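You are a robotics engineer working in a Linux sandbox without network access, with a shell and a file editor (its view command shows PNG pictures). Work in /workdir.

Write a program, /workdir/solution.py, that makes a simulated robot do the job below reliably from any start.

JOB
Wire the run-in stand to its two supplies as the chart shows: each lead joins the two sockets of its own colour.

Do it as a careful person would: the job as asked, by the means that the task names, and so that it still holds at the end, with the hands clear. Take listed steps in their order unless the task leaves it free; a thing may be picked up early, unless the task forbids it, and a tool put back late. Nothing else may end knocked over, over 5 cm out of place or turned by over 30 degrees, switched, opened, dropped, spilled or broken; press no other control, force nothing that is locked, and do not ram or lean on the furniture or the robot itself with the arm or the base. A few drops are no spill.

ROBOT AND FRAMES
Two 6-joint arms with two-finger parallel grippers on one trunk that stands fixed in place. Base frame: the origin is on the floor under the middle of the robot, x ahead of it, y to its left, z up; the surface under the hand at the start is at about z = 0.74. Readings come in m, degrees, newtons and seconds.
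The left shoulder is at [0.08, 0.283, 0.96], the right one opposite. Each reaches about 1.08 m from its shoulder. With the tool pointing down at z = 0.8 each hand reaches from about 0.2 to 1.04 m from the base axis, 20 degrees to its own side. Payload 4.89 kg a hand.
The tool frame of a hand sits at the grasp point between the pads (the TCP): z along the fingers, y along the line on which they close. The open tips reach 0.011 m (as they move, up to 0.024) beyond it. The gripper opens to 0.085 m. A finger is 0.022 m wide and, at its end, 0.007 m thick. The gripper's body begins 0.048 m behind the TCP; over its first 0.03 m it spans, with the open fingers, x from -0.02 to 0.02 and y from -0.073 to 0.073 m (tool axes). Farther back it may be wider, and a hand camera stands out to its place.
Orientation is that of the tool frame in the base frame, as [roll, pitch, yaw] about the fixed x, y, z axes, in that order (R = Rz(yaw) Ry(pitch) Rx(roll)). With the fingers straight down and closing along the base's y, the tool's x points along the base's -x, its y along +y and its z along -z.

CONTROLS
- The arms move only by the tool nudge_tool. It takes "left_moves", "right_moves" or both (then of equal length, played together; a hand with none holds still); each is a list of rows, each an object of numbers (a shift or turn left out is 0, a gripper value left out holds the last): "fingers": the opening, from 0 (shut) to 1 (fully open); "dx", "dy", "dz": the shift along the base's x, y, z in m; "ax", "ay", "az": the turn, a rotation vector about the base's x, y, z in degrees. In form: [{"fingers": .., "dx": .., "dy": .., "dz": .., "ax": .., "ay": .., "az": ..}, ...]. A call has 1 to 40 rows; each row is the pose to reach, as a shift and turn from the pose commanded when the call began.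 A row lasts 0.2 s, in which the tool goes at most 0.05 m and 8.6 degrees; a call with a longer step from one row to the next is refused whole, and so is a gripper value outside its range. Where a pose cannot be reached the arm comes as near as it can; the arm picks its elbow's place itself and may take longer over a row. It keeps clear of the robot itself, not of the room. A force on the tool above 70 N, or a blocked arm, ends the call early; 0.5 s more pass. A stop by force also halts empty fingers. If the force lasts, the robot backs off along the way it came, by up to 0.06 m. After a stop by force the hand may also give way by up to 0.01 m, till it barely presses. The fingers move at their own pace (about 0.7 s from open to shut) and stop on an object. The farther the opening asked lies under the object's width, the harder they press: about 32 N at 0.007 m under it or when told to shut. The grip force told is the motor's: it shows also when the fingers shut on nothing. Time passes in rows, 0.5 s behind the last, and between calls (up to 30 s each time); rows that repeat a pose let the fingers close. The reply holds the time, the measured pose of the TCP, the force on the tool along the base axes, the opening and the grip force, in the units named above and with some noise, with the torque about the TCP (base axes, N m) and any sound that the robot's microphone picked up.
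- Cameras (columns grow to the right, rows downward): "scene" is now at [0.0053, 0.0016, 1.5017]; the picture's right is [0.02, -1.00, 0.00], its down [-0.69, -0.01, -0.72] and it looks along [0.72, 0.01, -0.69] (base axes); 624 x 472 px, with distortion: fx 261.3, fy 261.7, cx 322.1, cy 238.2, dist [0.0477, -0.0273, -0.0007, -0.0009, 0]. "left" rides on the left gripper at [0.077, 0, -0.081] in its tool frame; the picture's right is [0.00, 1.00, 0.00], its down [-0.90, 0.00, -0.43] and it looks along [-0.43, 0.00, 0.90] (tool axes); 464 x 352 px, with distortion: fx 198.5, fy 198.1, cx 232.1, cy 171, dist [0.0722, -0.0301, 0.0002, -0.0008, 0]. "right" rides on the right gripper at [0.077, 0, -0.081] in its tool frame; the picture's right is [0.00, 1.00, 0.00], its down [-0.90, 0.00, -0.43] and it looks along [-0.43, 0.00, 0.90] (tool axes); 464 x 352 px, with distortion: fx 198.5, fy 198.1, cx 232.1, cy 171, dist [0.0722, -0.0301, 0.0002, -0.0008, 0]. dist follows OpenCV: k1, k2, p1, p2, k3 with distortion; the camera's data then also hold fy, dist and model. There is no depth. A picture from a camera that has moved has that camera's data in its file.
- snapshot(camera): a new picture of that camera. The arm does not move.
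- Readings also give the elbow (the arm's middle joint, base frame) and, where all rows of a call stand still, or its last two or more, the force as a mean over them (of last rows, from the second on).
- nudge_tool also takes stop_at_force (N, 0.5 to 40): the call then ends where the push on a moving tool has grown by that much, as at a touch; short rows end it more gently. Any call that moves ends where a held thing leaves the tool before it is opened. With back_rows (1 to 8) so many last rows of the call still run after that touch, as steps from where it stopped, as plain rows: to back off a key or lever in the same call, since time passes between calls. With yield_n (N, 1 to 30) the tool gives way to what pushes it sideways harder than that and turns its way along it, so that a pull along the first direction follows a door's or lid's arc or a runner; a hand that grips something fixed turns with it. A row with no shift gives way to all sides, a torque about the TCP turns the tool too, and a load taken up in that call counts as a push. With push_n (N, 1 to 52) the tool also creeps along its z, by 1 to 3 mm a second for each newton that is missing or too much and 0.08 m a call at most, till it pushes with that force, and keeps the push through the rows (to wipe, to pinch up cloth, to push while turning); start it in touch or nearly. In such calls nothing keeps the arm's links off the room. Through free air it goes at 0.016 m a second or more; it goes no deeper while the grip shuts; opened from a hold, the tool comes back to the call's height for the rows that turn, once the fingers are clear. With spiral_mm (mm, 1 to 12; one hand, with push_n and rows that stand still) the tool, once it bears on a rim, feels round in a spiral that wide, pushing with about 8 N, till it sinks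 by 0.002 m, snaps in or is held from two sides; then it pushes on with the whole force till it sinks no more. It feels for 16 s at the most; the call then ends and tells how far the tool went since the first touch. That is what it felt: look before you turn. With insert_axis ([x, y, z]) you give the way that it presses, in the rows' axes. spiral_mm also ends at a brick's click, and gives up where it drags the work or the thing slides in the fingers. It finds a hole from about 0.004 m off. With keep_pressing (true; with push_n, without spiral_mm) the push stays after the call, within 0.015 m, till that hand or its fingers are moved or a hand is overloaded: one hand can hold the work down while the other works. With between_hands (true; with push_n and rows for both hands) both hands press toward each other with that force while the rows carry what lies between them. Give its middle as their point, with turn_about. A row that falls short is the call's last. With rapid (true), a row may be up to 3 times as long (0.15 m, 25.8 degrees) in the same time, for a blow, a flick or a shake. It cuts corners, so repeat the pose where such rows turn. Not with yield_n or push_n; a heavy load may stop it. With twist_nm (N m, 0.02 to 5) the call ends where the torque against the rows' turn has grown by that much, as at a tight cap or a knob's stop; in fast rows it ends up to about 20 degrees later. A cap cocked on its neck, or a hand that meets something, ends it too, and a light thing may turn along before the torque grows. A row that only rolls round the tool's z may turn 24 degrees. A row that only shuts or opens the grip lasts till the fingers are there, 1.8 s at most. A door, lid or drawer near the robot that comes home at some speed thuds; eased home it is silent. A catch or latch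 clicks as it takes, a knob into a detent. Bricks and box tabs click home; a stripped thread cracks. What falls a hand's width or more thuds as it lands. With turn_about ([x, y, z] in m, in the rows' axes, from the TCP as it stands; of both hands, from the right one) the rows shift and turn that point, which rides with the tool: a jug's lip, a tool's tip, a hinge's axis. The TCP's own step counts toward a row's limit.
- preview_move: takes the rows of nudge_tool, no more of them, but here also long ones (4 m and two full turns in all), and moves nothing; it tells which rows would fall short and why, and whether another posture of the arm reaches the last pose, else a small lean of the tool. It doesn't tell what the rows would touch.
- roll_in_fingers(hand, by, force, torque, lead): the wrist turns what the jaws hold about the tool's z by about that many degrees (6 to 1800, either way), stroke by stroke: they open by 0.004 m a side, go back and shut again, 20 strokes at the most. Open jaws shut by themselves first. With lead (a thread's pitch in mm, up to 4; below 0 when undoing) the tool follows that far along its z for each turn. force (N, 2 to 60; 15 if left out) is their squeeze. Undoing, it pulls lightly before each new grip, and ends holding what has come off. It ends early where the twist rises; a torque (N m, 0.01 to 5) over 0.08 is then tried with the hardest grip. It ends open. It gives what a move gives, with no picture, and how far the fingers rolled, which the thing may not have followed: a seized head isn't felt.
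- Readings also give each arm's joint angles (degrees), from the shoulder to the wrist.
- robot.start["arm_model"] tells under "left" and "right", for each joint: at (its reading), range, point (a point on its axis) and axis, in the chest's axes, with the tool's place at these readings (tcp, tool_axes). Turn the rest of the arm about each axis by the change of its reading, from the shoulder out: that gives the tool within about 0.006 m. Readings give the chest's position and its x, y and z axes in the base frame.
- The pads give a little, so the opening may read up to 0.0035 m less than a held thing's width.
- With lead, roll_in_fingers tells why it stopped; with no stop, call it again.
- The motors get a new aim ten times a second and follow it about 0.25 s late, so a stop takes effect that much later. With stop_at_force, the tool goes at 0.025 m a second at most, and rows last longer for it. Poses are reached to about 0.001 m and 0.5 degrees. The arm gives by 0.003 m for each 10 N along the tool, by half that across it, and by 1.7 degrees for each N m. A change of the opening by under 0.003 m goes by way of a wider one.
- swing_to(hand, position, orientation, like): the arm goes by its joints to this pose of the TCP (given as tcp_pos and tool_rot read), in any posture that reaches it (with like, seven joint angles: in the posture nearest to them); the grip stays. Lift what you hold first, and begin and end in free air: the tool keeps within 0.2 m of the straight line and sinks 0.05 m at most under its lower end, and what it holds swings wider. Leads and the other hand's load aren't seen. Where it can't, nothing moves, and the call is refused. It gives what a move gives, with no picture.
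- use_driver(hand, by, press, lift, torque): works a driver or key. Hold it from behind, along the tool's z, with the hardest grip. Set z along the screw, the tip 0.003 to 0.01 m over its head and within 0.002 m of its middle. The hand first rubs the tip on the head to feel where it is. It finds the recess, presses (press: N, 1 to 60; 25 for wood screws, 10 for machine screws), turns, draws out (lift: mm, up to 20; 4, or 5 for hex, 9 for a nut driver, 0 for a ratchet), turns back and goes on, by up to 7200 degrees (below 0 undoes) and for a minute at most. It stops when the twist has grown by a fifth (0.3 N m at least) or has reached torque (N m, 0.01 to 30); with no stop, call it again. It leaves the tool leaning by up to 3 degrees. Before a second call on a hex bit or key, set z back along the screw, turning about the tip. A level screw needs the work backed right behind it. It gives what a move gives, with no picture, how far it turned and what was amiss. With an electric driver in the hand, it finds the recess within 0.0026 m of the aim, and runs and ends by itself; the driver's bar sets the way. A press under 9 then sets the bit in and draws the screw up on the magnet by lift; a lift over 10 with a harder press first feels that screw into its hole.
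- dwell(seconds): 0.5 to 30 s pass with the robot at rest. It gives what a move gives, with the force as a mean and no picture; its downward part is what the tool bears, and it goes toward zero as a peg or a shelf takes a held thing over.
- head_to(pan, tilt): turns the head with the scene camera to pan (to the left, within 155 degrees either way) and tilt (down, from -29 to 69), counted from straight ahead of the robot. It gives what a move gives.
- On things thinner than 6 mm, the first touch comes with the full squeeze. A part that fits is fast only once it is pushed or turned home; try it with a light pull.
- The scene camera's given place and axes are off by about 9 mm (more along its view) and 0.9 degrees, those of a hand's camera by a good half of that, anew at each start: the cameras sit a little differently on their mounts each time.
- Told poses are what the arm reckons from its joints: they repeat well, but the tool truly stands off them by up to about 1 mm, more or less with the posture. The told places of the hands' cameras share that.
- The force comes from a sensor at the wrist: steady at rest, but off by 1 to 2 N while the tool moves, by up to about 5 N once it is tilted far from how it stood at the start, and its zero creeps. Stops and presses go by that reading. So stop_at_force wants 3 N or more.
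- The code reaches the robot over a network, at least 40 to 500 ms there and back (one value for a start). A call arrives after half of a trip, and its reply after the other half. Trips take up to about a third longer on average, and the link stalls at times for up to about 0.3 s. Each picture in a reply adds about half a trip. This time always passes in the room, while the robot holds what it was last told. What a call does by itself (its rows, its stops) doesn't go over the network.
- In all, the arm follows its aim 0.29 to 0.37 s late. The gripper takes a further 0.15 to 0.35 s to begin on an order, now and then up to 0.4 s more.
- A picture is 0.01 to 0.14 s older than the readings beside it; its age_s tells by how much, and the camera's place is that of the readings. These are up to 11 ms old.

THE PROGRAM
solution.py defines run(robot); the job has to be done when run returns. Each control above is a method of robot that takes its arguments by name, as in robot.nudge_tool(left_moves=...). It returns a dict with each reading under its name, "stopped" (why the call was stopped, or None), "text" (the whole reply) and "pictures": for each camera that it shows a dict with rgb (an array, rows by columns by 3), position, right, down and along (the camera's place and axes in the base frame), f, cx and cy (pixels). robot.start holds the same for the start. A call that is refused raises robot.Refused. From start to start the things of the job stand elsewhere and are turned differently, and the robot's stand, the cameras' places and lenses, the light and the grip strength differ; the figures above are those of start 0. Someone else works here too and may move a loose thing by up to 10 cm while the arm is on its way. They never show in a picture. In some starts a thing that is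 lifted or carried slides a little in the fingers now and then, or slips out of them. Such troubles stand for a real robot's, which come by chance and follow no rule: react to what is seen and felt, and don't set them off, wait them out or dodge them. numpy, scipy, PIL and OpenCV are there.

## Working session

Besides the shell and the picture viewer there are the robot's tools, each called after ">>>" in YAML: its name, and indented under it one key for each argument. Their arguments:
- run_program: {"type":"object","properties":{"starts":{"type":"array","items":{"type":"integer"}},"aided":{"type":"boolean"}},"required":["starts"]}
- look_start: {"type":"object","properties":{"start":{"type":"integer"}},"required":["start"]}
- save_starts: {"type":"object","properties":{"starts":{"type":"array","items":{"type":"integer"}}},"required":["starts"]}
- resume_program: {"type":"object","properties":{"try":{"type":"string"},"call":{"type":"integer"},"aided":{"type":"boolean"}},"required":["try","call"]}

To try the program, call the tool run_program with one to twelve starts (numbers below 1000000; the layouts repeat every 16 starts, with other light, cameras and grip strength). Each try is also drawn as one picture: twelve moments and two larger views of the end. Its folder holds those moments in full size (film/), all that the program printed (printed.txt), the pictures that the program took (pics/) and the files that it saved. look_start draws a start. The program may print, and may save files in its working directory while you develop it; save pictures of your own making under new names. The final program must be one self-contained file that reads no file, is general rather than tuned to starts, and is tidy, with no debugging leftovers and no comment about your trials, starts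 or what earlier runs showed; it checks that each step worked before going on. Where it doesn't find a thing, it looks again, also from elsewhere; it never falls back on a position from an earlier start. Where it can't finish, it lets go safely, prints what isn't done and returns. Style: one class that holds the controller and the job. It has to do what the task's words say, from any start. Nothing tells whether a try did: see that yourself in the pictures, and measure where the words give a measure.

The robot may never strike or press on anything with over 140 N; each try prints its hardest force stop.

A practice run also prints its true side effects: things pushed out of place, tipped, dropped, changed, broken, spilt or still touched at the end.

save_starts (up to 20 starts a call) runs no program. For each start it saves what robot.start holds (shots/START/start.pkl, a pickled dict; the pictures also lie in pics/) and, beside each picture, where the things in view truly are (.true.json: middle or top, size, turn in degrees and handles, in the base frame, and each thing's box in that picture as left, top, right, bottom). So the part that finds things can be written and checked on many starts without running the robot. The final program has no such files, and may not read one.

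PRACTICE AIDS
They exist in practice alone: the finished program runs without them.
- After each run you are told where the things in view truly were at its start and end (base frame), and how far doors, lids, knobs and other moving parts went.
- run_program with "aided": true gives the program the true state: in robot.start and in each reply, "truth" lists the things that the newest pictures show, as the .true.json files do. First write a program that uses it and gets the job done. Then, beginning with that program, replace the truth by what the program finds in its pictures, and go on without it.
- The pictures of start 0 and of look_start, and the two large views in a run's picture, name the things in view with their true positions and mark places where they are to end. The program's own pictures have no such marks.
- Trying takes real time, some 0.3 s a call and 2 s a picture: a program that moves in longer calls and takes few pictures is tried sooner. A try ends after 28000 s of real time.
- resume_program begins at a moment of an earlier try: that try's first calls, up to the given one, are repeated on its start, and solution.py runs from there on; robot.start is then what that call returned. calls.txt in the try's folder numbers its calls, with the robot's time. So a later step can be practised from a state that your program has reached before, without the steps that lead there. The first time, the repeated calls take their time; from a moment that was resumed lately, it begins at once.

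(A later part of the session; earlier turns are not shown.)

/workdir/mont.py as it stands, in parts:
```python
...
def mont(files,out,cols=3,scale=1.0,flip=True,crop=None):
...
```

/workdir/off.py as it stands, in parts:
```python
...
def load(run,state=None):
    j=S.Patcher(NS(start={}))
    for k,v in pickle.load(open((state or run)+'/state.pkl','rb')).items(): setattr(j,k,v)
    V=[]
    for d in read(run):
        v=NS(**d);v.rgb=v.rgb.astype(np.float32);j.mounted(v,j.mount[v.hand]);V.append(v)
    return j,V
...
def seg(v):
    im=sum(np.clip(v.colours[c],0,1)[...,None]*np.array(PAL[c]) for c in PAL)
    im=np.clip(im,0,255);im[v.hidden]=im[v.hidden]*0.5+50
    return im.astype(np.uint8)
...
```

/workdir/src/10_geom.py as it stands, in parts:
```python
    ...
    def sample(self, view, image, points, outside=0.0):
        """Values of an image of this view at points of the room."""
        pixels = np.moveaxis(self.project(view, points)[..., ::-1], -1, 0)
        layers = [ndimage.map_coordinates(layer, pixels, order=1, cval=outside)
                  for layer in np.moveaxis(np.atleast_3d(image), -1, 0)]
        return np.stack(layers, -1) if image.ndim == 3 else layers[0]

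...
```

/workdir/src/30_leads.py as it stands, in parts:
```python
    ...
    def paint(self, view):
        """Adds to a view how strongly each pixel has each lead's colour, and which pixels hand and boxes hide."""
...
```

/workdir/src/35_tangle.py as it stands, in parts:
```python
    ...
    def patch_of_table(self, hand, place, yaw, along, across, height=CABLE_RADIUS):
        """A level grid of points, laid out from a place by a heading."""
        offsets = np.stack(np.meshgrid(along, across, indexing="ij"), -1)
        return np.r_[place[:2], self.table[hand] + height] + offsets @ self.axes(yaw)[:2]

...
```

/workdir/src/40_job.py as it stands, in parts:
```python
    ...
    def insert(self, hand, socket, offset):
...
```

```bash
cd /workdir && cat src/dev.py src/devrun.py src/traced.txt mk.sh ev.py tr.sh sh.py off.py; ls runs shots | head -80; nproc; free -g
```

```text
import pickle, time, sys, functools
np.set_printoptions(precision=4, suppress=True, linewidth=200)
def brief(o):
    if isinstance(o,(list,tuple)): return '['+' '.join(brief(x) for x in o)+']'
    if isinstance(o,SimpleNamespace):
        if hasattr(o,'rgb'): return 'view'
        return '<'+' '.join(f'{k}={brief(v)}' for k,v in vars(o).items() if k not in ('views','pose','hand','view','pitch','wired'))+'>'
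    if isinstance(o,float): return f'{o:.4g}'
    if isinstance(o,np.ndarray) and o.size>12: return 'arr'
    return str(o).replace('\n','')
class Counter:
    def __init__(s,robot): s._r=robot; s.n=0; s.start=robot.start; s.Refused=robot.Refused
    def __getattr__(s,k):
        f=getattr(s._r,k)
        def g(*a,**kw):
            s.n+=1; return f(*a,**kw)
        return g
class Dev(Patcher):
    def __init__(self, robot):
        super().__init__(Counter(robot)); self.log=[]; self.t0=time.time(); self.tr=open('trace.txt','w'); self.states={}
    def say(self,*a): print(*a,file=self.tr,flush=True)
    def who(self):
        f=sys._getframe(2)
        while f.f_code.co_name in ('nudge','travel','shift','look','who','traced'): f=f.f_back
        return f.f_code.co_name
    def nudge(self, hand, steps, gap=None, **o):
        ok=super().nudge(hand, steps, gap, **o); r=self.now
        extra=[l[:110] for l in r['text'].split('\n') if not l.startswith(('left_','right_','chest','head','clock','left joints','right joints'))]
        self.say(f'  #{self.robot.n}',self.who(),hand[0],r['clock'],r[hand+'_tcp_pos'],r[hand+'_tool_rot'],'F',self.force(hand).round(1),'gap',r[hand+'_finger_gap'],*extra)
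        return ok
    def look(self, hand):
        v=super().look(hand)
        d=dict(vars(v)); d['rgb']=v.rgb.astype(np.uint8); d['tag']=f'{self.who()} #{self.robot.n}'; d['cam']=hand; d['call']=self.robot.n
        d['wired']=[s.wired for s in self.sockets]
        self.say(f'  #{self.robot.n} pic {len(self.log)}',self.who())
        self.log.append(0); d['sockets']=self.sockets
        with open('log.pkl','ab') as f: pickle.dump(d,f)
        pickle.dump({k:getattr(self,k) for k in ('mount','table','boxes','sockets')},open('state.pkl','wb'))
        return v
    def adjust(self, hand, rows):
        out=super().adjust(hand, rows); self.say('adjust',hand,brief(out),[[len(g) for g in r] for r in rows]); return out
    def save(self):
        pickle.dump({k:getattr(self,k) for k in ('mount','table','boxes','sockets')},open('state.pkl','wb'))
        print('real',round(time.time()-self.t0),'cpu',round(time.process_time()),'sim',self.now['clock'],'wired',sum(bool(s.wired) for s in self.sockets))
def trace(name):
    f=getattr(Patcher,name)
    def traced(self,*a,**k):
        out=f(self,*a,**k); self.say(name,brief([x for x in a if isinstance(x,(str,int,float))]),'->',brief(out)); return out
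    setattr(Dev,name,traced)
for n in TRACED:
    if hasattr(Patcher,n): trace(n)
def run(robot):
    j=Dev(robot)
    try: j.run()
    finally: j.save()
survey pick carry held_offset insert rate hindrance tug draw_out plug_in
#!/bin/bash
# mk.sh [runfile]: builds the development program
cd /workdir
{ cat src/[0-9]*.py; echo; echo "TRACED='$(cat src/traced.txt)'.split()"; cat src/dev.py; cat ${1:-src/devrun.py}; } > solution.py
python3 -c "import ast;ast.parse(open('solution.py').read())"
# ev.py RUN : events only
import sys,re
for run in sys.argv[1:]:
    print('==',run);n='';line=[]
    for l in open(f'runs/{run}/trace.txt'):
        l=l.strip();m=re.match(r'#(\d+) (\w+)',l)
        if m:
            n=m[1]
            x=re.search(r'gap (\S+) (.+)',l)
            if x:
                t=x[2]
                t=re.sub(r'stopped in row \d+ \(\w+ hand\): the force on the tool changed by as much as was asked.*','F',t)
                if t=='F' and m[2]=='tug': continue
                if t.startswith('heard: snap F'): continue
                line.append(f'{{#{n} {m[2]} {t[:70]}}}')
            continue
        m=re.match(r'(\w+) (\[.*?\]) -> (.*)',l)
        if not m: continue
        f,a,r=m.groups()
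        if f=='rate':
            c=re.match(r'<colour=(\w+)',r)[1];ab=re.findall(r"'(\w+)'",re.search(r'above=(\S.*?) loose',r)[1]);tr=re.search(r'troubles=\[(.*?)\]',r)[1].replace('None','').strip()
            line.append(f"{c[:3]}{r.count('misfit')}{'<'+','.join(x[:3] for x in ab) if ab else ''}{'('+tr+')' if tr else ''}")
        elif f=='hindrance':
            if r!='None' and not(0): hl=r
        elif f=='pick':
            if r=='None': line.append(f'PICKFAIL#{n}')
            else: line.append('pick:'+re.search(r'colour=(\w+)',r)[1][:3]+re.search(r' yaw=(-?\d+)',r)[1])
        elif f=='held_offset':
            line.append('off'+(str([round(float(x)*1000,1) for x in r.strip('[]').split()]).replace(' ','') if r!='None' else 'None'))
        elif f in('insert','carry','survey') :
            if r!='True': line.append(f.upper()+'FAIL')
        else:
            line.append(f"{f}{a if f=='tug' else ''}:{r[:40]}#{n}")
            if f in('plug_in','draw_out','reseat','free_end'): print(' ',*line);line=[]
    print(' ',*line)
#!/bin/bash
# tr.sh RUN : short trace
grep -v -E ' pic |loose_plugs|look_down|survey|park|adjust' runs/$1/trace.txt | sed -E 's/stopped in row ([0-9]+) \([a-z ]+\): the force on the tool changed[^h]*h as was asked; the commanded pose now ?l?/STOP\1/; s/ +/ /g; s/colour=//g; s/place=//g' | cut -c1-${2:-220}
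# sh.py RUN tagregex cols scale crop [slice]
import sys,re,cv2,numpy as np
from off import read
from mont import mont
L=read('runs/'+sys.argv[1])
cols=int(sys.argv[3]);sc=float(sys.argv[4]);crop=eval(sys.argv[5]) if len(sys.argv)>5 else None
sel=[(i,p) for i,p in enumerate(L) if re.search(sys.argv[2],p['tag'])]
if len(sys.argv)>6:
    a,b=eval(sys.argv[6]); sel=[(i,p) for i,p in sel if a<=p['call']<=b]
ims=[]
for i,p in sel:
    im=p['rgb'][::-1,::-1,::-1]
    if crop: im=im[crop[1]:crop[3],crop[0]:crop[2]]
    im=cv2.resize(im.copy(),None,fx=sc,fy=sc,interpolation=cv2.INTER_CUBIC)
    cv2.putText(im,f"{i} {p['tag']}",(4,14),0,0.5,(0,255,255),1);ims.append(im)
mont(ims,'tmp/a.png',cols,1.0)
import sys,pickle,glob,json,types,numpy as np,cv2
from types import SimpleNamespace as NS
np.set_printoptions(precision=4,suppress=True,linewidth=200)
def build(extra=''):
    return ''.join(open(f).read() for f in sorted(glob.glob('/workdir/src/[0-9]*.py')))+extra
S=types.ModuleType('S');exec(compile(build(),'all','exec'),S.__dict__)
def read(run):
    out=[]
    with open(run+'/log.pkl','rb') as f:
        while True:
            try: d=pickle.load(f)
            except (EOFError,pickle.UnpicklingError): return out
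            out+=d if isinstance(d,list) else [d]
def load(run,state=None):
    j=S.Patcher(NS(start={}))
    for k,v in pickle.load(open((state or run)+'/state.pkl','rb')).items(): setattr(j,k,v)
    V=[]
    for d in read(run):
        v=NS(**d);v.rgb=v.rgb.astype(np.float32);j.mounted(v,j.mount[v.hand]);V.append(v)
    return j,V
PAL=dict(red=(0,0,255),orange=(0,140,255),yellow=(0,255,255),green=(0,255,0),blue=(255,80,0),purple=(255,0,200),white=(255,255,255))
def seg(v):
    im=sum(np.clip(v.colours[c],0,1)[...,None]*np.array(PAL[c]) for c in PAL)
    im=np.clip(im,0,255);im[v.hidden]=im[v.hidden]*0.5+50
    return im.astype(np.uint8)
def draw(j,v,plugs,sc=2,base=None):
    im=cv2.resize(v.rgb[:,:,::-1].astype(np.uint8) if base is None else base,None,fx=sc,fy=sc,interpolation=cv2.INTER_CUBIC)
    for p in plugs:
        for sh in (S.BODY,S.SLEEVE,S.PIN):
            c=j.project(v,j.plug_points(p.place,p.yaw,p.pitch,sh))
            cv2.polylines(im,[cv2.convexHull(np.round(((c+.5)*sc-.5)*16).astype(np.int32))],True,(0,0,0),1,cv2.LINE_AA,4)
    return im[::-1,::-1].copy()
runs:
002_start1
003_start1
004_start1
005_start1
006_start1
008_start10
008_start13
008_start2
008_start25
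008_start3
008_start8
009_start13
009_start2
009_start25
010_start10
010_start13
010_start15
010_start2
010_start25
010_start3
010_start7
010_start8

shots:
0
1
10
11
12
13
14
15
16
17
18
19
2
20
21
22
23
24
25
26
27
28
29
3
30
31
32
33
34
35
4
5
6
7
8
9
2
               total        used        free      shared  buff/cache   available
Mem:               3           0           3           0           0           3
Swap:              0           0           0
```

View /workdir/start0/pics/000_scene.png

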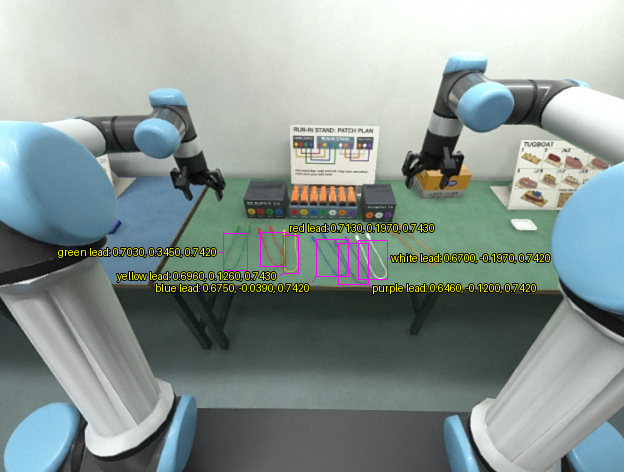

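```bash
cd /workdir && python3 ev.py 010_start13 010_start3 010_start10 010_start8 010_start2 010_start25 010_start15 010_start7 | cut -c1-330; cat mont.py; cat tmp/u.py | head -60
```

```text
== 010_start13
  ora2<whi pur2<yel whi2<ora tug[right orange]:True#47 draw_out:True#47
  ora2<whi pur2<yel,ora whi2 pick:whi-15 off[2.7,-1.0] {#64 insert heard: snap} plug_in:True#66
  pick:whi-7 off[3.6,-0.5] {#79 insert heard: snap} plug_in:True#81
  ora2 pur2<yel,whi(under a raised cable under a cable) pick:ora-30 off[0.7,-1.3] plug_in:True#100
  pick:ora-103 off[0.4,-1.1] plug_in:True#116
  pur2<yel,whi(under a cable points away) blu2<pur,yel(under a raised cable) gre2<red red2<gre yel2<pur,blu tug[left green]:True#138 draw_out:True#138
  blu2<pur,yel(under a raised cable) gre2<red(under a raised cable beside a plug) red2<gre yel2<pur,blu pur2<red,yel,whi,ora(points away under a cable) tug[right purple]:True#160 draw_out:True#160
  pur2<yel,ora blu2<pur,yel(under a raised cable) gre2<red(under a raised cable beside a plug) red2<gre yel2<pur,blu tug[left yellow]:True#182 draw_out:True#182
  blu2<pur,yel(under a raised cable) gre2<red(under a raised cable) red2<gre yel2<blu tug[left yellow]:True#199 draw_out:True#199
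  blu2<pur,yel(under a raised cable) gre2<red(under a raised cable) red2<gre yel2<blu tug[left yellow]:True#216 draw_out:True#216
  blu2<pur(under a raised cable) gre2<red(under a raised cable) red2<gre yel2<blu tug[left green]:True#233 draw_out:True#233
  blu2<pur(under a raised cable) gre2<red(under a raised cable under a raised cable) red2<gre yel2<blu tug[left green]:True#250 draw_out:True#250
  blu2<pur(under a raised cable) gre2<red(under a raised cable) red2<gre yel2<blu tug[left green]:True#267 draw_out:True#267
  blu2<pur(under a raised cable) gre2<red(under a raised cable) red2<whi,gre yel2<blu tug[left green]:True#284 draw_out:True#284
  blu2<pur(under a raised cable) gre2<red red2<gre yel2<blu tug[left green]:True#301 draw_out:True#301
  blu2<pur(under a raised cable) gre2<red(under a raised cable) red2<gre yel2<blu tug[left green]:True#318 draw_out:True#318
  blu2<pur(under a raised cable) gre2<red(under a raised cable) red2<gre yel2<blu draw_out:False#322
 
== 010_start3
  ora2<whi pur2<yel whi2 pick:whi-10 off[3.5,-0.4] {#49 insert heard: snap} plug_in:True#51
  pick:whi-13 off[3.6,-0.1] {#64 insert heard: snap} plug_in:True#66
  ora2<whi(under a raised cable) pur2<whi,yel(under a raised cable under a raised cable) tug[right orange]:True#83 draw_out:True#83
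  ora2 pur2<whi,yel(under a raised cable) pick:ora-17 off[0.9,-0.5] {#100 insert heard: snap} plug_in:True#102
  pick:ora-76 off[1.1,-0.9] plug_in:True#117
  pur2<whi,yel(under a raised cable under a raised cable) blu2 gre2 red2 yel1<blu pick:red19 off[0.6,0.3] plug_in:True#141
  pick:red18 off[-0.3,0.2] plug_in:True#156
  blu2(under a raised cable) gre2(under a raised cable) yel1<ora,blu tug[left blue]:True#173 draw_out:True#173
  blu2(under a raised cable) gre2(under a raised cable) yel1<blu tug[left blue]:True#190 draw_out:True#190
  blu2(beside a plug beside a plug) gre2(under a raised cable) yel2<blu(beside a plug beside a plug) tug[left blue]:True#207 draw_out:True#207
  blu2(beside a plug) gre2(under a raised cable) yel2<blu(beside a plug) tug[left blue]:True#224 draw_out:True#224
  blu2 gre2(under a raised cable) yel2<blu(under a raised cable) pick:blu-24 off[0.8,0.1] {#241 insert heard: snap} plug_in:True#243
  pick:blu-13 off[0.8,0.6] plug_in:True#258
  gre2(under a raised cable) yel2<blu(points away) tug[left green]:True#275 draw_out:True#275
  gre2(under a raised cable) yel2<blu(points away) tug[left green]:True#292 draw_out:True#292
  gre2 yel2<blu(points away) pick:gre8 off[0.3,0.3] plug_in:True#311
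  pick:gre14 off[0.6,0.2] plug_in:True#327
  yel2<blu,gre(under a raised cable points away) tug[left yellow]:True#344 draw_out:True#344
  yel2 pick:yel25 off[0.5,0.2] plug_in:True#363
  pick:yel35 off[0.1,-0.0] plug_in:True#378
  pur2<ora,red,whi(under a raised cable under a raised cable) tug[right purple]:True#396 draw_out:True#396
  pur2 PICKFAIL#402 plug_in:False#402
 
== 010_start10
  ora2 pur2 whi2<blu pick:ora1 off[0.4,1.5] {#47 insert heard: snap} plug_in:True#49
  pick:ora1 off[1.1,1.1] {#62 insert heard: snap} plug_in:True#64
  pur2<red,ora(under a raised cable under a raised cable) whi1<blu,ora blu2<pur,whi(under a cable) gre2 red2<gre yel2 pick:yel9 off[-0.1,0.1] {#86 insert heard: snap} plug_in:True#88
  PICKFAIL#90 plug_in:False#90
  blu2<pur,whi(under a raised cable under a cable) gre2 red2<gre yel1(under a raised cable)
== 010_start8
  ora2(too near a box) pur2 whi2 pick:pur-8 off[0.5,1.5] plug_in:True#49
  pick:pur-8 off[0.9,1.1] plug_in:True#64
  ora2(too near a box) whi2<pur(under a cable under a cable) tug[right orange]:True#81 draw_out:True#81
  ora2 whi2<pur(under a cable under a cable) pick:ora10 off[1.1,1.0] plug_in:True#100
  pick:ora-17 off[0.7,1.8] plug_in:True#116
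  whi2<pur(under a cable under a cable) tug[right white]:True#133 draw_out:True#133
  whi2 pick:whi18 off[4.2,1.9] {#150 insert heard: snap} plug_in:True#152
  pick:whi40 off[4.1,1.6] {#165 insert heard: snap} plug_in:True#167
  blu2(under a raised cable) gre2<red red2<gre yel2 pick:yel15 off[0.6,0.6] plug_in:True#187
  pick:yel14 off[-0.4,0.9] plug_in:True#202
  blu2(under a raised cable) gre2<red(under a raised cable) red2<gre,yel,ora tug[left blue]:True#219 draw_out:True#219
  blu2(under a raised cable) gre2<red(under a raised cable) red2<gre,yel,ora tug[left blue]:True#236 draw_out:True#236
  blu2(under a raised cable) gre2<red(under a raised cable) red2<gre,yel,ora tug[left blue]:True#253 draw_out:True#253
  blu2 gre2<red(under a raised cable) red2<yel,ora pick:blu-5 off[-0.0,0.7] plug_in:True#272
  pick:blu-0 off[-0.3,0.5] plug_in:True#287
  gre2<red(under a raised cable) red2<gre,yel,ora(under a raised cable) {#300 tug left hand out of reach, approached as far as the arm can: row 10 (row } {#302 tug left hand out of reach, approached as far as the arm can: row 1 (row 1} tug[left green]:True#304 draw_out:True#304
  gre2(under a raised cable under a raised cable) red2<gre,yel,ora(under a raised cable) tug[left green]:True#321 draw_out:True#321
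  gre2(under a raised cable) red2<gre,yel,ora(under a raised cable) tug[left green]:True#338 draw_out:True#338
  gre2 red2<gre,yel,ora(under a raised cable) pick:gre-3 off[0.9,0.4] plug_in:True#357
  pick:gre56 off[-1.3,0.7] plug_in:True#373
  red2<yel,ora(under a raised cable under a raised cable) tug[left red]:True#390 draw_out:True#390
  red2 pick:red-8 off[0.6,0.4] plug_in:True#409
  pick:red-37 off[-0.1,0.6] plug_in:True#424
 
== 010_start2
  ora2 pur2 whi2 pick:ora32 off[-0.6,1.0] plug_in:True#49
  pick:ora-12 off[0.6,0.6] plug_in:True#65
  pur2<red,ora(under a raised cable under a raised cable) whi2<red,ora(under a cable) blu2 gre2<red red2 yel2 pick:red-10 off[-0.2,0.3] plug_in:True#89
  pick:red0 off[0.2,0.3] plug_in:True#104
  blu2 gre2<red(under a raised cable under a cable) yel2<red,ora(under a raised cable under a raised cable) pick:blu11 off[0.3,0.3] plug_in:True#123
  {#124 over left hand out of reach, approached as far as the arm can: row 5 (row 5} pick:blu2 off[2.2,0.3] plug_in:True#138
  gre2<red(under a cable) yel2<blu(under a raised cable under a raised cable) tug[left yellow]:True#155 draw_out:True#155
  gre2<red(under a raised cable under a cable) yel2<blu(points away) tug[left yellow]:True#172 draw_out:True#172
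  gre2<red(under a cable) yel2 pick:yel23 off[1.2,0.2] plug_in:True#191
  pick:yel21 off[1.6,-0.1] plug_in:True#206
  gre1<red,yel tug[left green]:True#223 draw_out:True#223
  gre2<red,whi(under a raised cable) pur2<ora(under a raised cable under a raised cable) whi2<ora(under a cable) tug[right purple]:True#245 draw_out:True#245
  pur2 whi2<ora(under a cable) PICKFAIL#251 plug_in:False#251
  pur2 whi2<ora(under a cable) PICKFAIL#257 plug_in:False#257
  pur2(under a raised cable) whi2<ora(under a cable) tug[right purple]:True#274 draw_out:True#274
  pur2(under a raised cable) whi2<ora(under a cable) tug[right purple]:True#291 draw_out:True#291
  pur2(under a raised cable under a raised cable) whi2<red,ora(under a cable) tug[right purple]:True#308 draw_out:True#308
  pur2(under a raised cable) whi2<ora(under a cable) tug[right purple]:True#325 draw_out:True#325
  pur2(under a raised cable) whi2<ora(under a cable) tug[right purple]:True#342 draw_out:True#342
  pur2 whi2<ora(under a cable) pick:pur3 off[1.1,0.8] plug_in:True#361
  pick:pur75 off[0.6,0.8] plug_in:True#377
 
== 010_start25
  ora2<whi pur2 whi2 {#37 over right hand out of reach, approached as far as the arm can: row 8 (row } pick:pur20 off[1.5,-1.1] {#49 insert F} {#50 insert F} {#53 insert F} {#54 insert the right tool went since the first touch: [0.0071, 0.0026, 0.0047] st} {#55 insert F} {#56 insert F} {#59 insert F} {#60 insert the right tool w
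  ora2<whi pur2 whi2 {#72 over right hand out of reach, approached as far as the arm can: row 7 (row } pick:pur21 off[0.8,-0.8] plug_in:True#86
  {#87 over right hand out of reach, approached as far as the arm can: row 4 (row } pick:pur14 off[0.7,-0.8] {#104 insert the right tool went since the first touch: [-0.0003, -0.0023, 0.0048]} {#110 insert the right tool went since the first touch: [0.001, 0.0041, 0.0044]} INSERTFAIL plug_in:False#117
  ora2<whi pur1 whi2(under a raised cable) {#122 over right hand out of reach, approached as far as the arm can: row 7 (row } pick:pur11 off[1.8,-0.4] {#139 insert the right tool went since the first touch: [0.003, 0.0017, 0.0039] sto} {#145 insert the right tool went since the first touch: [0.0009, 0.0037, 0.0051]} INSERTFAIL p
  ora2<whi pur1(points away) whi2<pur(under a raised cable under a cable)
== 010_start15
  ora2 pur2 whi2 pick:ora16 off[1.0,1.5] {#51 insert heard: snap} plug_in:True#53
  pick:ora-3 off[1.8,2.0] plug_in:True#68
  pur2<ora,red(under a raised cable under a raised cable) whi2(under a raised cable) tug[right white]:True#85 draw_out:True#85
  pur2<ora,red(under a raised cable under a raised cable) whi2(under a raised cable) tug[right white]:True#102 draw_out:True#102
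  pur2<ora,red(under a raised cable under a raised cable) whi2(under a raised cable) tug[right white]:True#119 draw_out:True#119
  pur2<ora,red(under a raised cable under a raised cable) whi2(under a raised cable) tug[right white]:True#136 draw_out:True#136
  pur2<ora,red(under a raised cable under a raised cable) whi2 pick:whi-8 off[3.9,2.3] {#153 insert heard: snap} plug_in:True#155
  pick:whi67 off[2.9,1.9] {#168 insert heard: snap} plug_in:True#170
  pur2<ora,red,whi(under a raised cable under a raised cable) blu2 gre2 red2(under a raised cable under a raised cable) yel2 pick:blu-38 off[1.4,0.4] plug_in:True#194
  pick:blu-34 off[0.8,0.9] plug_in:True#209
  gre2 red2(under a raised cable under a raised cable) yel2<ora,blu(under a raised cable under a raised cable) pick:gre-14 off[-0.1,0.6] plug_in:True#228
  pick:gre-0 off[0.0,0.6] plug_in:True#244
  red2<ora,yel(under a raised cable under a raised cable) yel2<ora,red,blu(under a raised cable under a cable) tug[left yellow]:True#261 draw_out:True#261
  red2(under a raised cable) yel2 pick:yel-26 off[1.7,0.9] plug_in:True#280
  pick:yel-79 off[2.0,0.7] plug_in:True#295
  red2<ora,yel(under a raised cable) tug[left red]:True#312 draw_out:True#312
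  red2 pick:red-51 off[0.7,1.0] plug_in:True#331
  pick:red-125 off[0.3,0.7] plug_in:True#348
  pur2<ora,red,whi(under a raised cable under a raised cable) tug[right purple]:True#366 draw_out:True#366
  pur2 pick:pur-2 off[1.5,1.6] {#383 insert heard: snap} plug_in:True#385
  pick:pur38 off[-0.1,1.8] plug_in:True#401
 
== 010_start7
  ora2 pur2 whi2 pick:ora24 off[0.8,-1.0] plug_in:True#49
  pick:ora0 off[1.3,-0.7] plug_in:True#65
  pur2<red,ora(under a cable) whi2(under a raised cable) tug[right white]:True#82 draw_out:True#82
  pur2<red,ora(under a cable) whi2(under a raised cable) tug[right white]:True#99 draw_out:True#99
  pur2<red,ora(under a cable) whi2(under a raised cable) tug[right white]:True#116 draw_out:True#116
  pur2<red,ora(under a cable) whi2(under a raised cable) tug[right white]:True#133 draw_out:True#133
  pur2<red,ora(under a cable) whi2(under a raised cable) tug[right white]:True#150 draw_out:True#150
  pur2<red,ora(under a cable) whi2(under a raised cable) tug[right white]:True#167 draw_out:True#167
  pur2<red,whi,ora(under a cable) whi1(under a raised cable) tug[right white]:True#184 draw_out:True#184
  pur2<whi(under a cable) whi1 tug[right white]:True#201 draw_out:True#201
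  pur2(under a raised cable under a raised cable) whi1 tug[right purple]:True#218 draw_out:True#218
  pur2(under a raised cable under a raised cable) whi1 tug[right purple]:True#235 draw_out:True#235
  pur2(under a raised cable under a raised cable) whi1 tug[right purple]:True#252 draw_out:True#252
  pur2(under a raised cable) whi1 tug[right purple]:True#269 draw_out:True#269
  pur2(under a raised cable) whi1 {#285 let_go heard: thud} tug[right purple]:True#286 draw_out:True#286
  pur1(under a raised cable) whi1 tug[right purple]:True#303 draw_out:True#303
  pur1(under a raised cable) whi1(beside a plug) tug[right white]:True#320 draw_out:True#320
  pur1(under a raised cable) whi0 tug[right purple]:True#337 draw_out:True#337
  pur1 whi0 tug[right purple]:True#354 draw_out:True#354
 
import sys,cv2,numpy as np,os
def mont(files,out,cols=3,scale=1.0,flip=True,crop=None):
    ims=[]
    for f in files:
        im=cv2.imread(f) if isinstance(f,str) else f
        if flip and isinstance(f,str) and 'scene' not in f: im=im[::-1,::-1].copy()
        if crop: im=im[crop[1]:crop[3],crop[0]:crop[2]]
        im=cv2.resize(im,None,fx=scale,fy=scale,interpolation=cv2.INTER_CUBIC)
        if isinstance(f,str): cv2.putText(im,os.path.basename(f)[:-4],(4,14),0,0.5,(0,255,255),1)
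        ims.append(im)
    h=max(i.shape[0] for i in ims);w=max(i.shape[1] for i in ims)
    ims=[cv2.copyMakeBorder(i,0,h-i.shape[0]+2,0,w-i.shape[1]+2,0) for i in ims]
    while len(ims)%cols: ims.append(np.zeros_like(ims[0]))
    cv2.imwrite(out,np.vstack([np.hstack(ims[i:i+cols]) for i in range(0,len(ims),cols)]))
if __name__=='__main__':
    mont(sys.argv[4:],sys.argv[1],int(sys.argv[2]),float(sys.argv[3]))
import sys,time;sys.path.insert(0,'/workdir')
from off import *
from mont import mont
ims=[]
for s in (3,8,10,13,25,2):
    j,V=load(f'runs/008_start{s}')
    P=[v for v in V if v.tag.startswith('run')]
    for i in (0,4):
        t0=time.time();v=j.paint(P[i]);g=j.ground([v])
        cs={x.colour for x in j.sockets if x.hand==v.hand}
        L=[j.rate(g,c) for c in sorted(cs)]
        print(s,v.hand,f'{time.time()-t0:.1f}',*[f"{l.colour}:{len(l.plugs)}{list(l.above) or ''}{[t for t in l.troubles if t] or ''}" for l in L])
        im=np.zeros(g.points.shape[:2]+(3,),np.uint8)
        for c in PAL: im[g.masks[c]]=PAL[c]
        im=im[::-1,::-1];ims.append(im[30:,:420] if i==0 else im[30:,250:670])
mont(ims,'tmp/a.png',4,1.1)
```

```bash
cd /workdir && ls runs/010_start8 runs/010_start8/film | head -40; cat > tmp/g.py <<'E'
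import sys;sys.path.insert(0,'/workdir')
from off import *
from mont import mont
def ortho(j,v,y0=-0.62,y1=0.62,cell=0.002):
    st=j.boxes['stand']
    pts=j.patch_of_table(v.hand,st.place,st.yaw,np.arange(0.1,-0.48,-cell),np.arange(y1,y0,-cell))
    return j.sample(v,v.rgb,pts).astype(np.uint8)[...,::-1]
if __name__=='__main__':
    ims=[]
    for s in (3,8,10,13,25,2):
        j,V=load(f'runs/008_start{s}')
        P=[v for v in V if v.tag.startswith('run')]
        a,b=ortho(j,P[0]),ortho(j,P[4])
        if P[0].hand=='right': a,b=b,a
        im=b.copy(); im[:,:310]=a[:,:310]; ims.append(im)
    mont(ims,'tmp/a.png',2,1.2)
E
python3 tmp/g.py
```

```text
runs/010_start8:
calls.txt
film
film.png
log.pkl
pics
printed.txt
solution.py
state.pkl
trace.txt

runs/010_start8/film:
00_0s.png
01_34s.png
02_58s.png
03_97s.png
04_124s.png
05_181s.png
06_227s.png
07_320s.png
08_403s.png
09_554s.png
10_649s.png
11_765s.png
```

View /workdir/tmp/a.png

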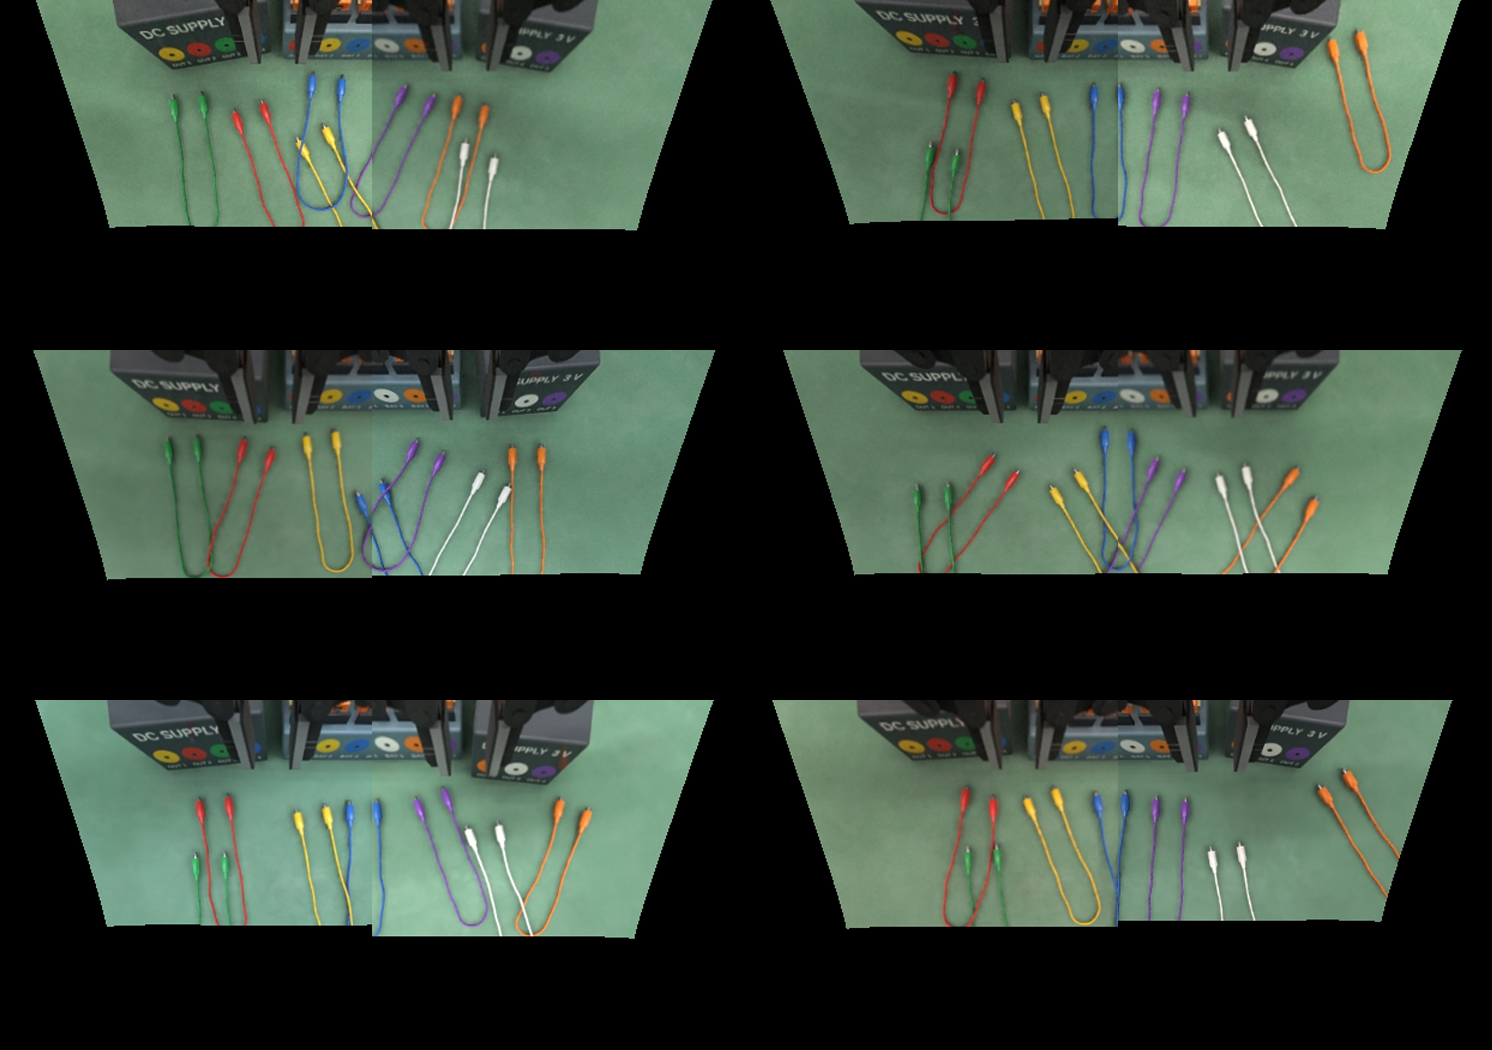

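```bash
cd /workdir && python3 sh.py 010_start8 "look_down|tug" 4 0.8 None "(290,440)"
```

```text
(no output)
```

View /workdir/tmp/a.png

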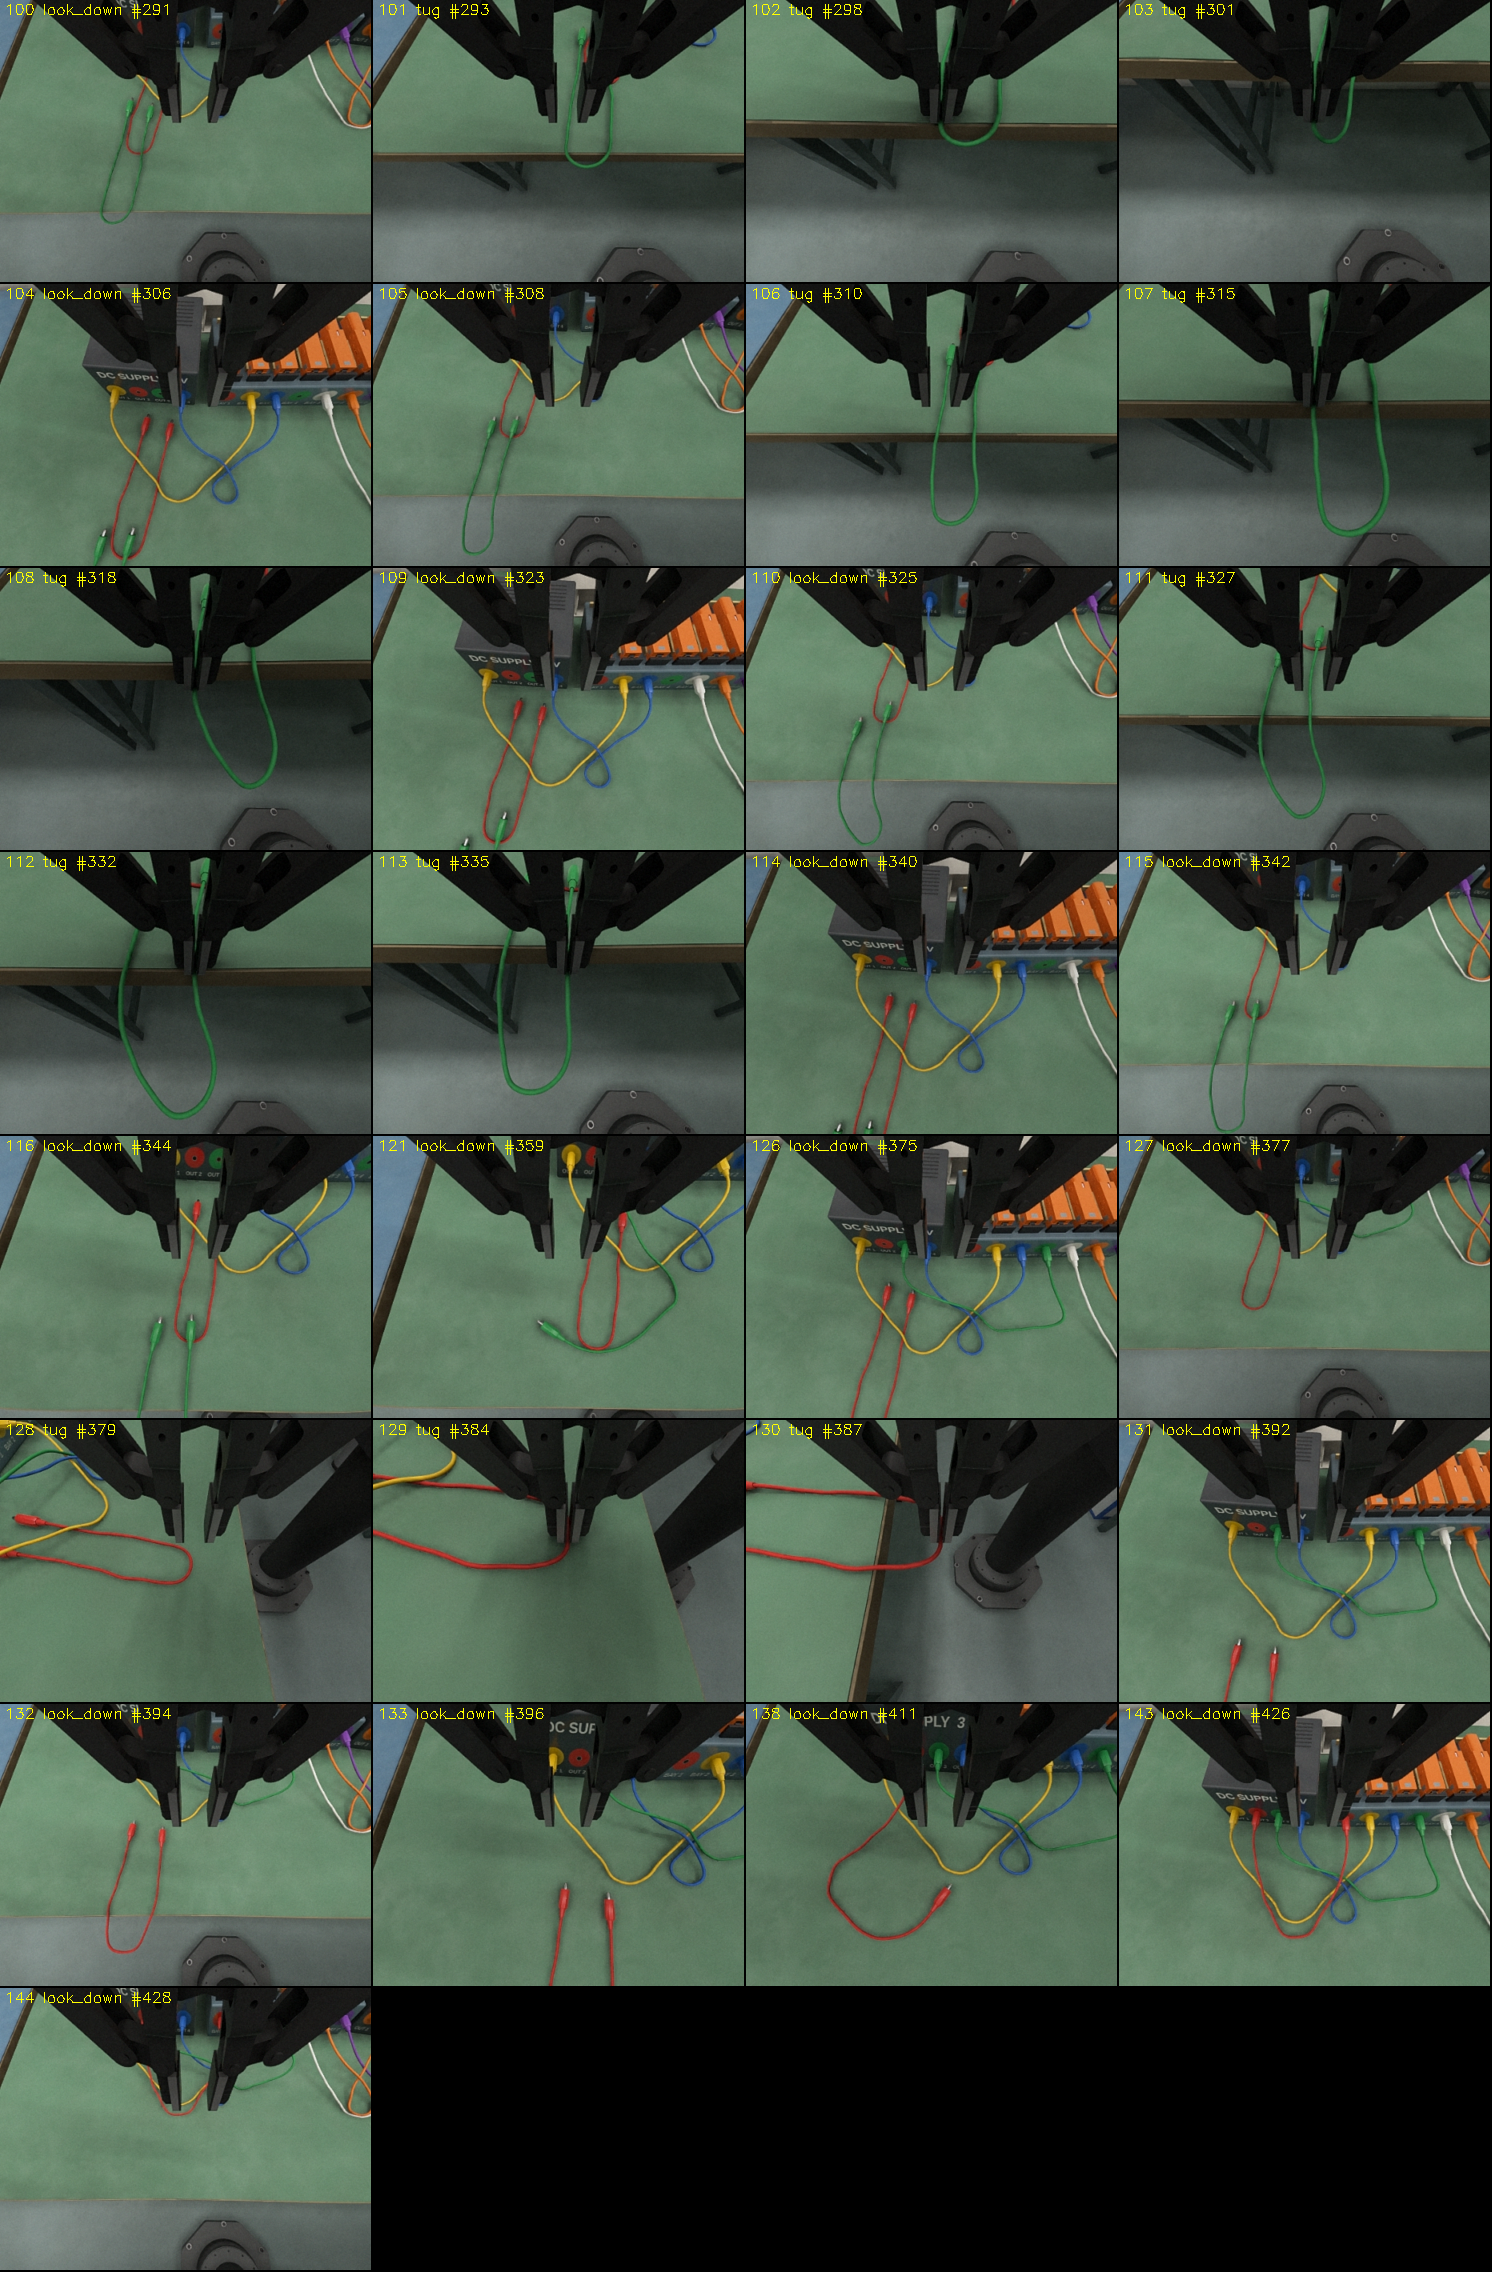

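```bash
cd /workdir && cat > tmp/s.py <<'E'
import sys;sys.path.insert(0,'/workdir')
from off import *
from mont import mont
ims=[]
for run,calls in eval(sys.argv[1]):
    j,V=load('runs/'+run)
    for c in calls:
        v=min([v for v in V if v.tag.startswith('look_down')],key=lambda v:abs(v.call-c))
        j.paint(v)
        ims+=[v.rgb[::-1,::-1,::-1].astype(np.uint8)[60:],seg(v)[::-1,::-1][60:]]
mont(ims,'tmp/a.png',2,1.7)
E
python3 tmp/s.py "[('010_start7',[67,69]),('010_start15',[297]),('010_start8',[379])]"
```

```text
(no output)
```

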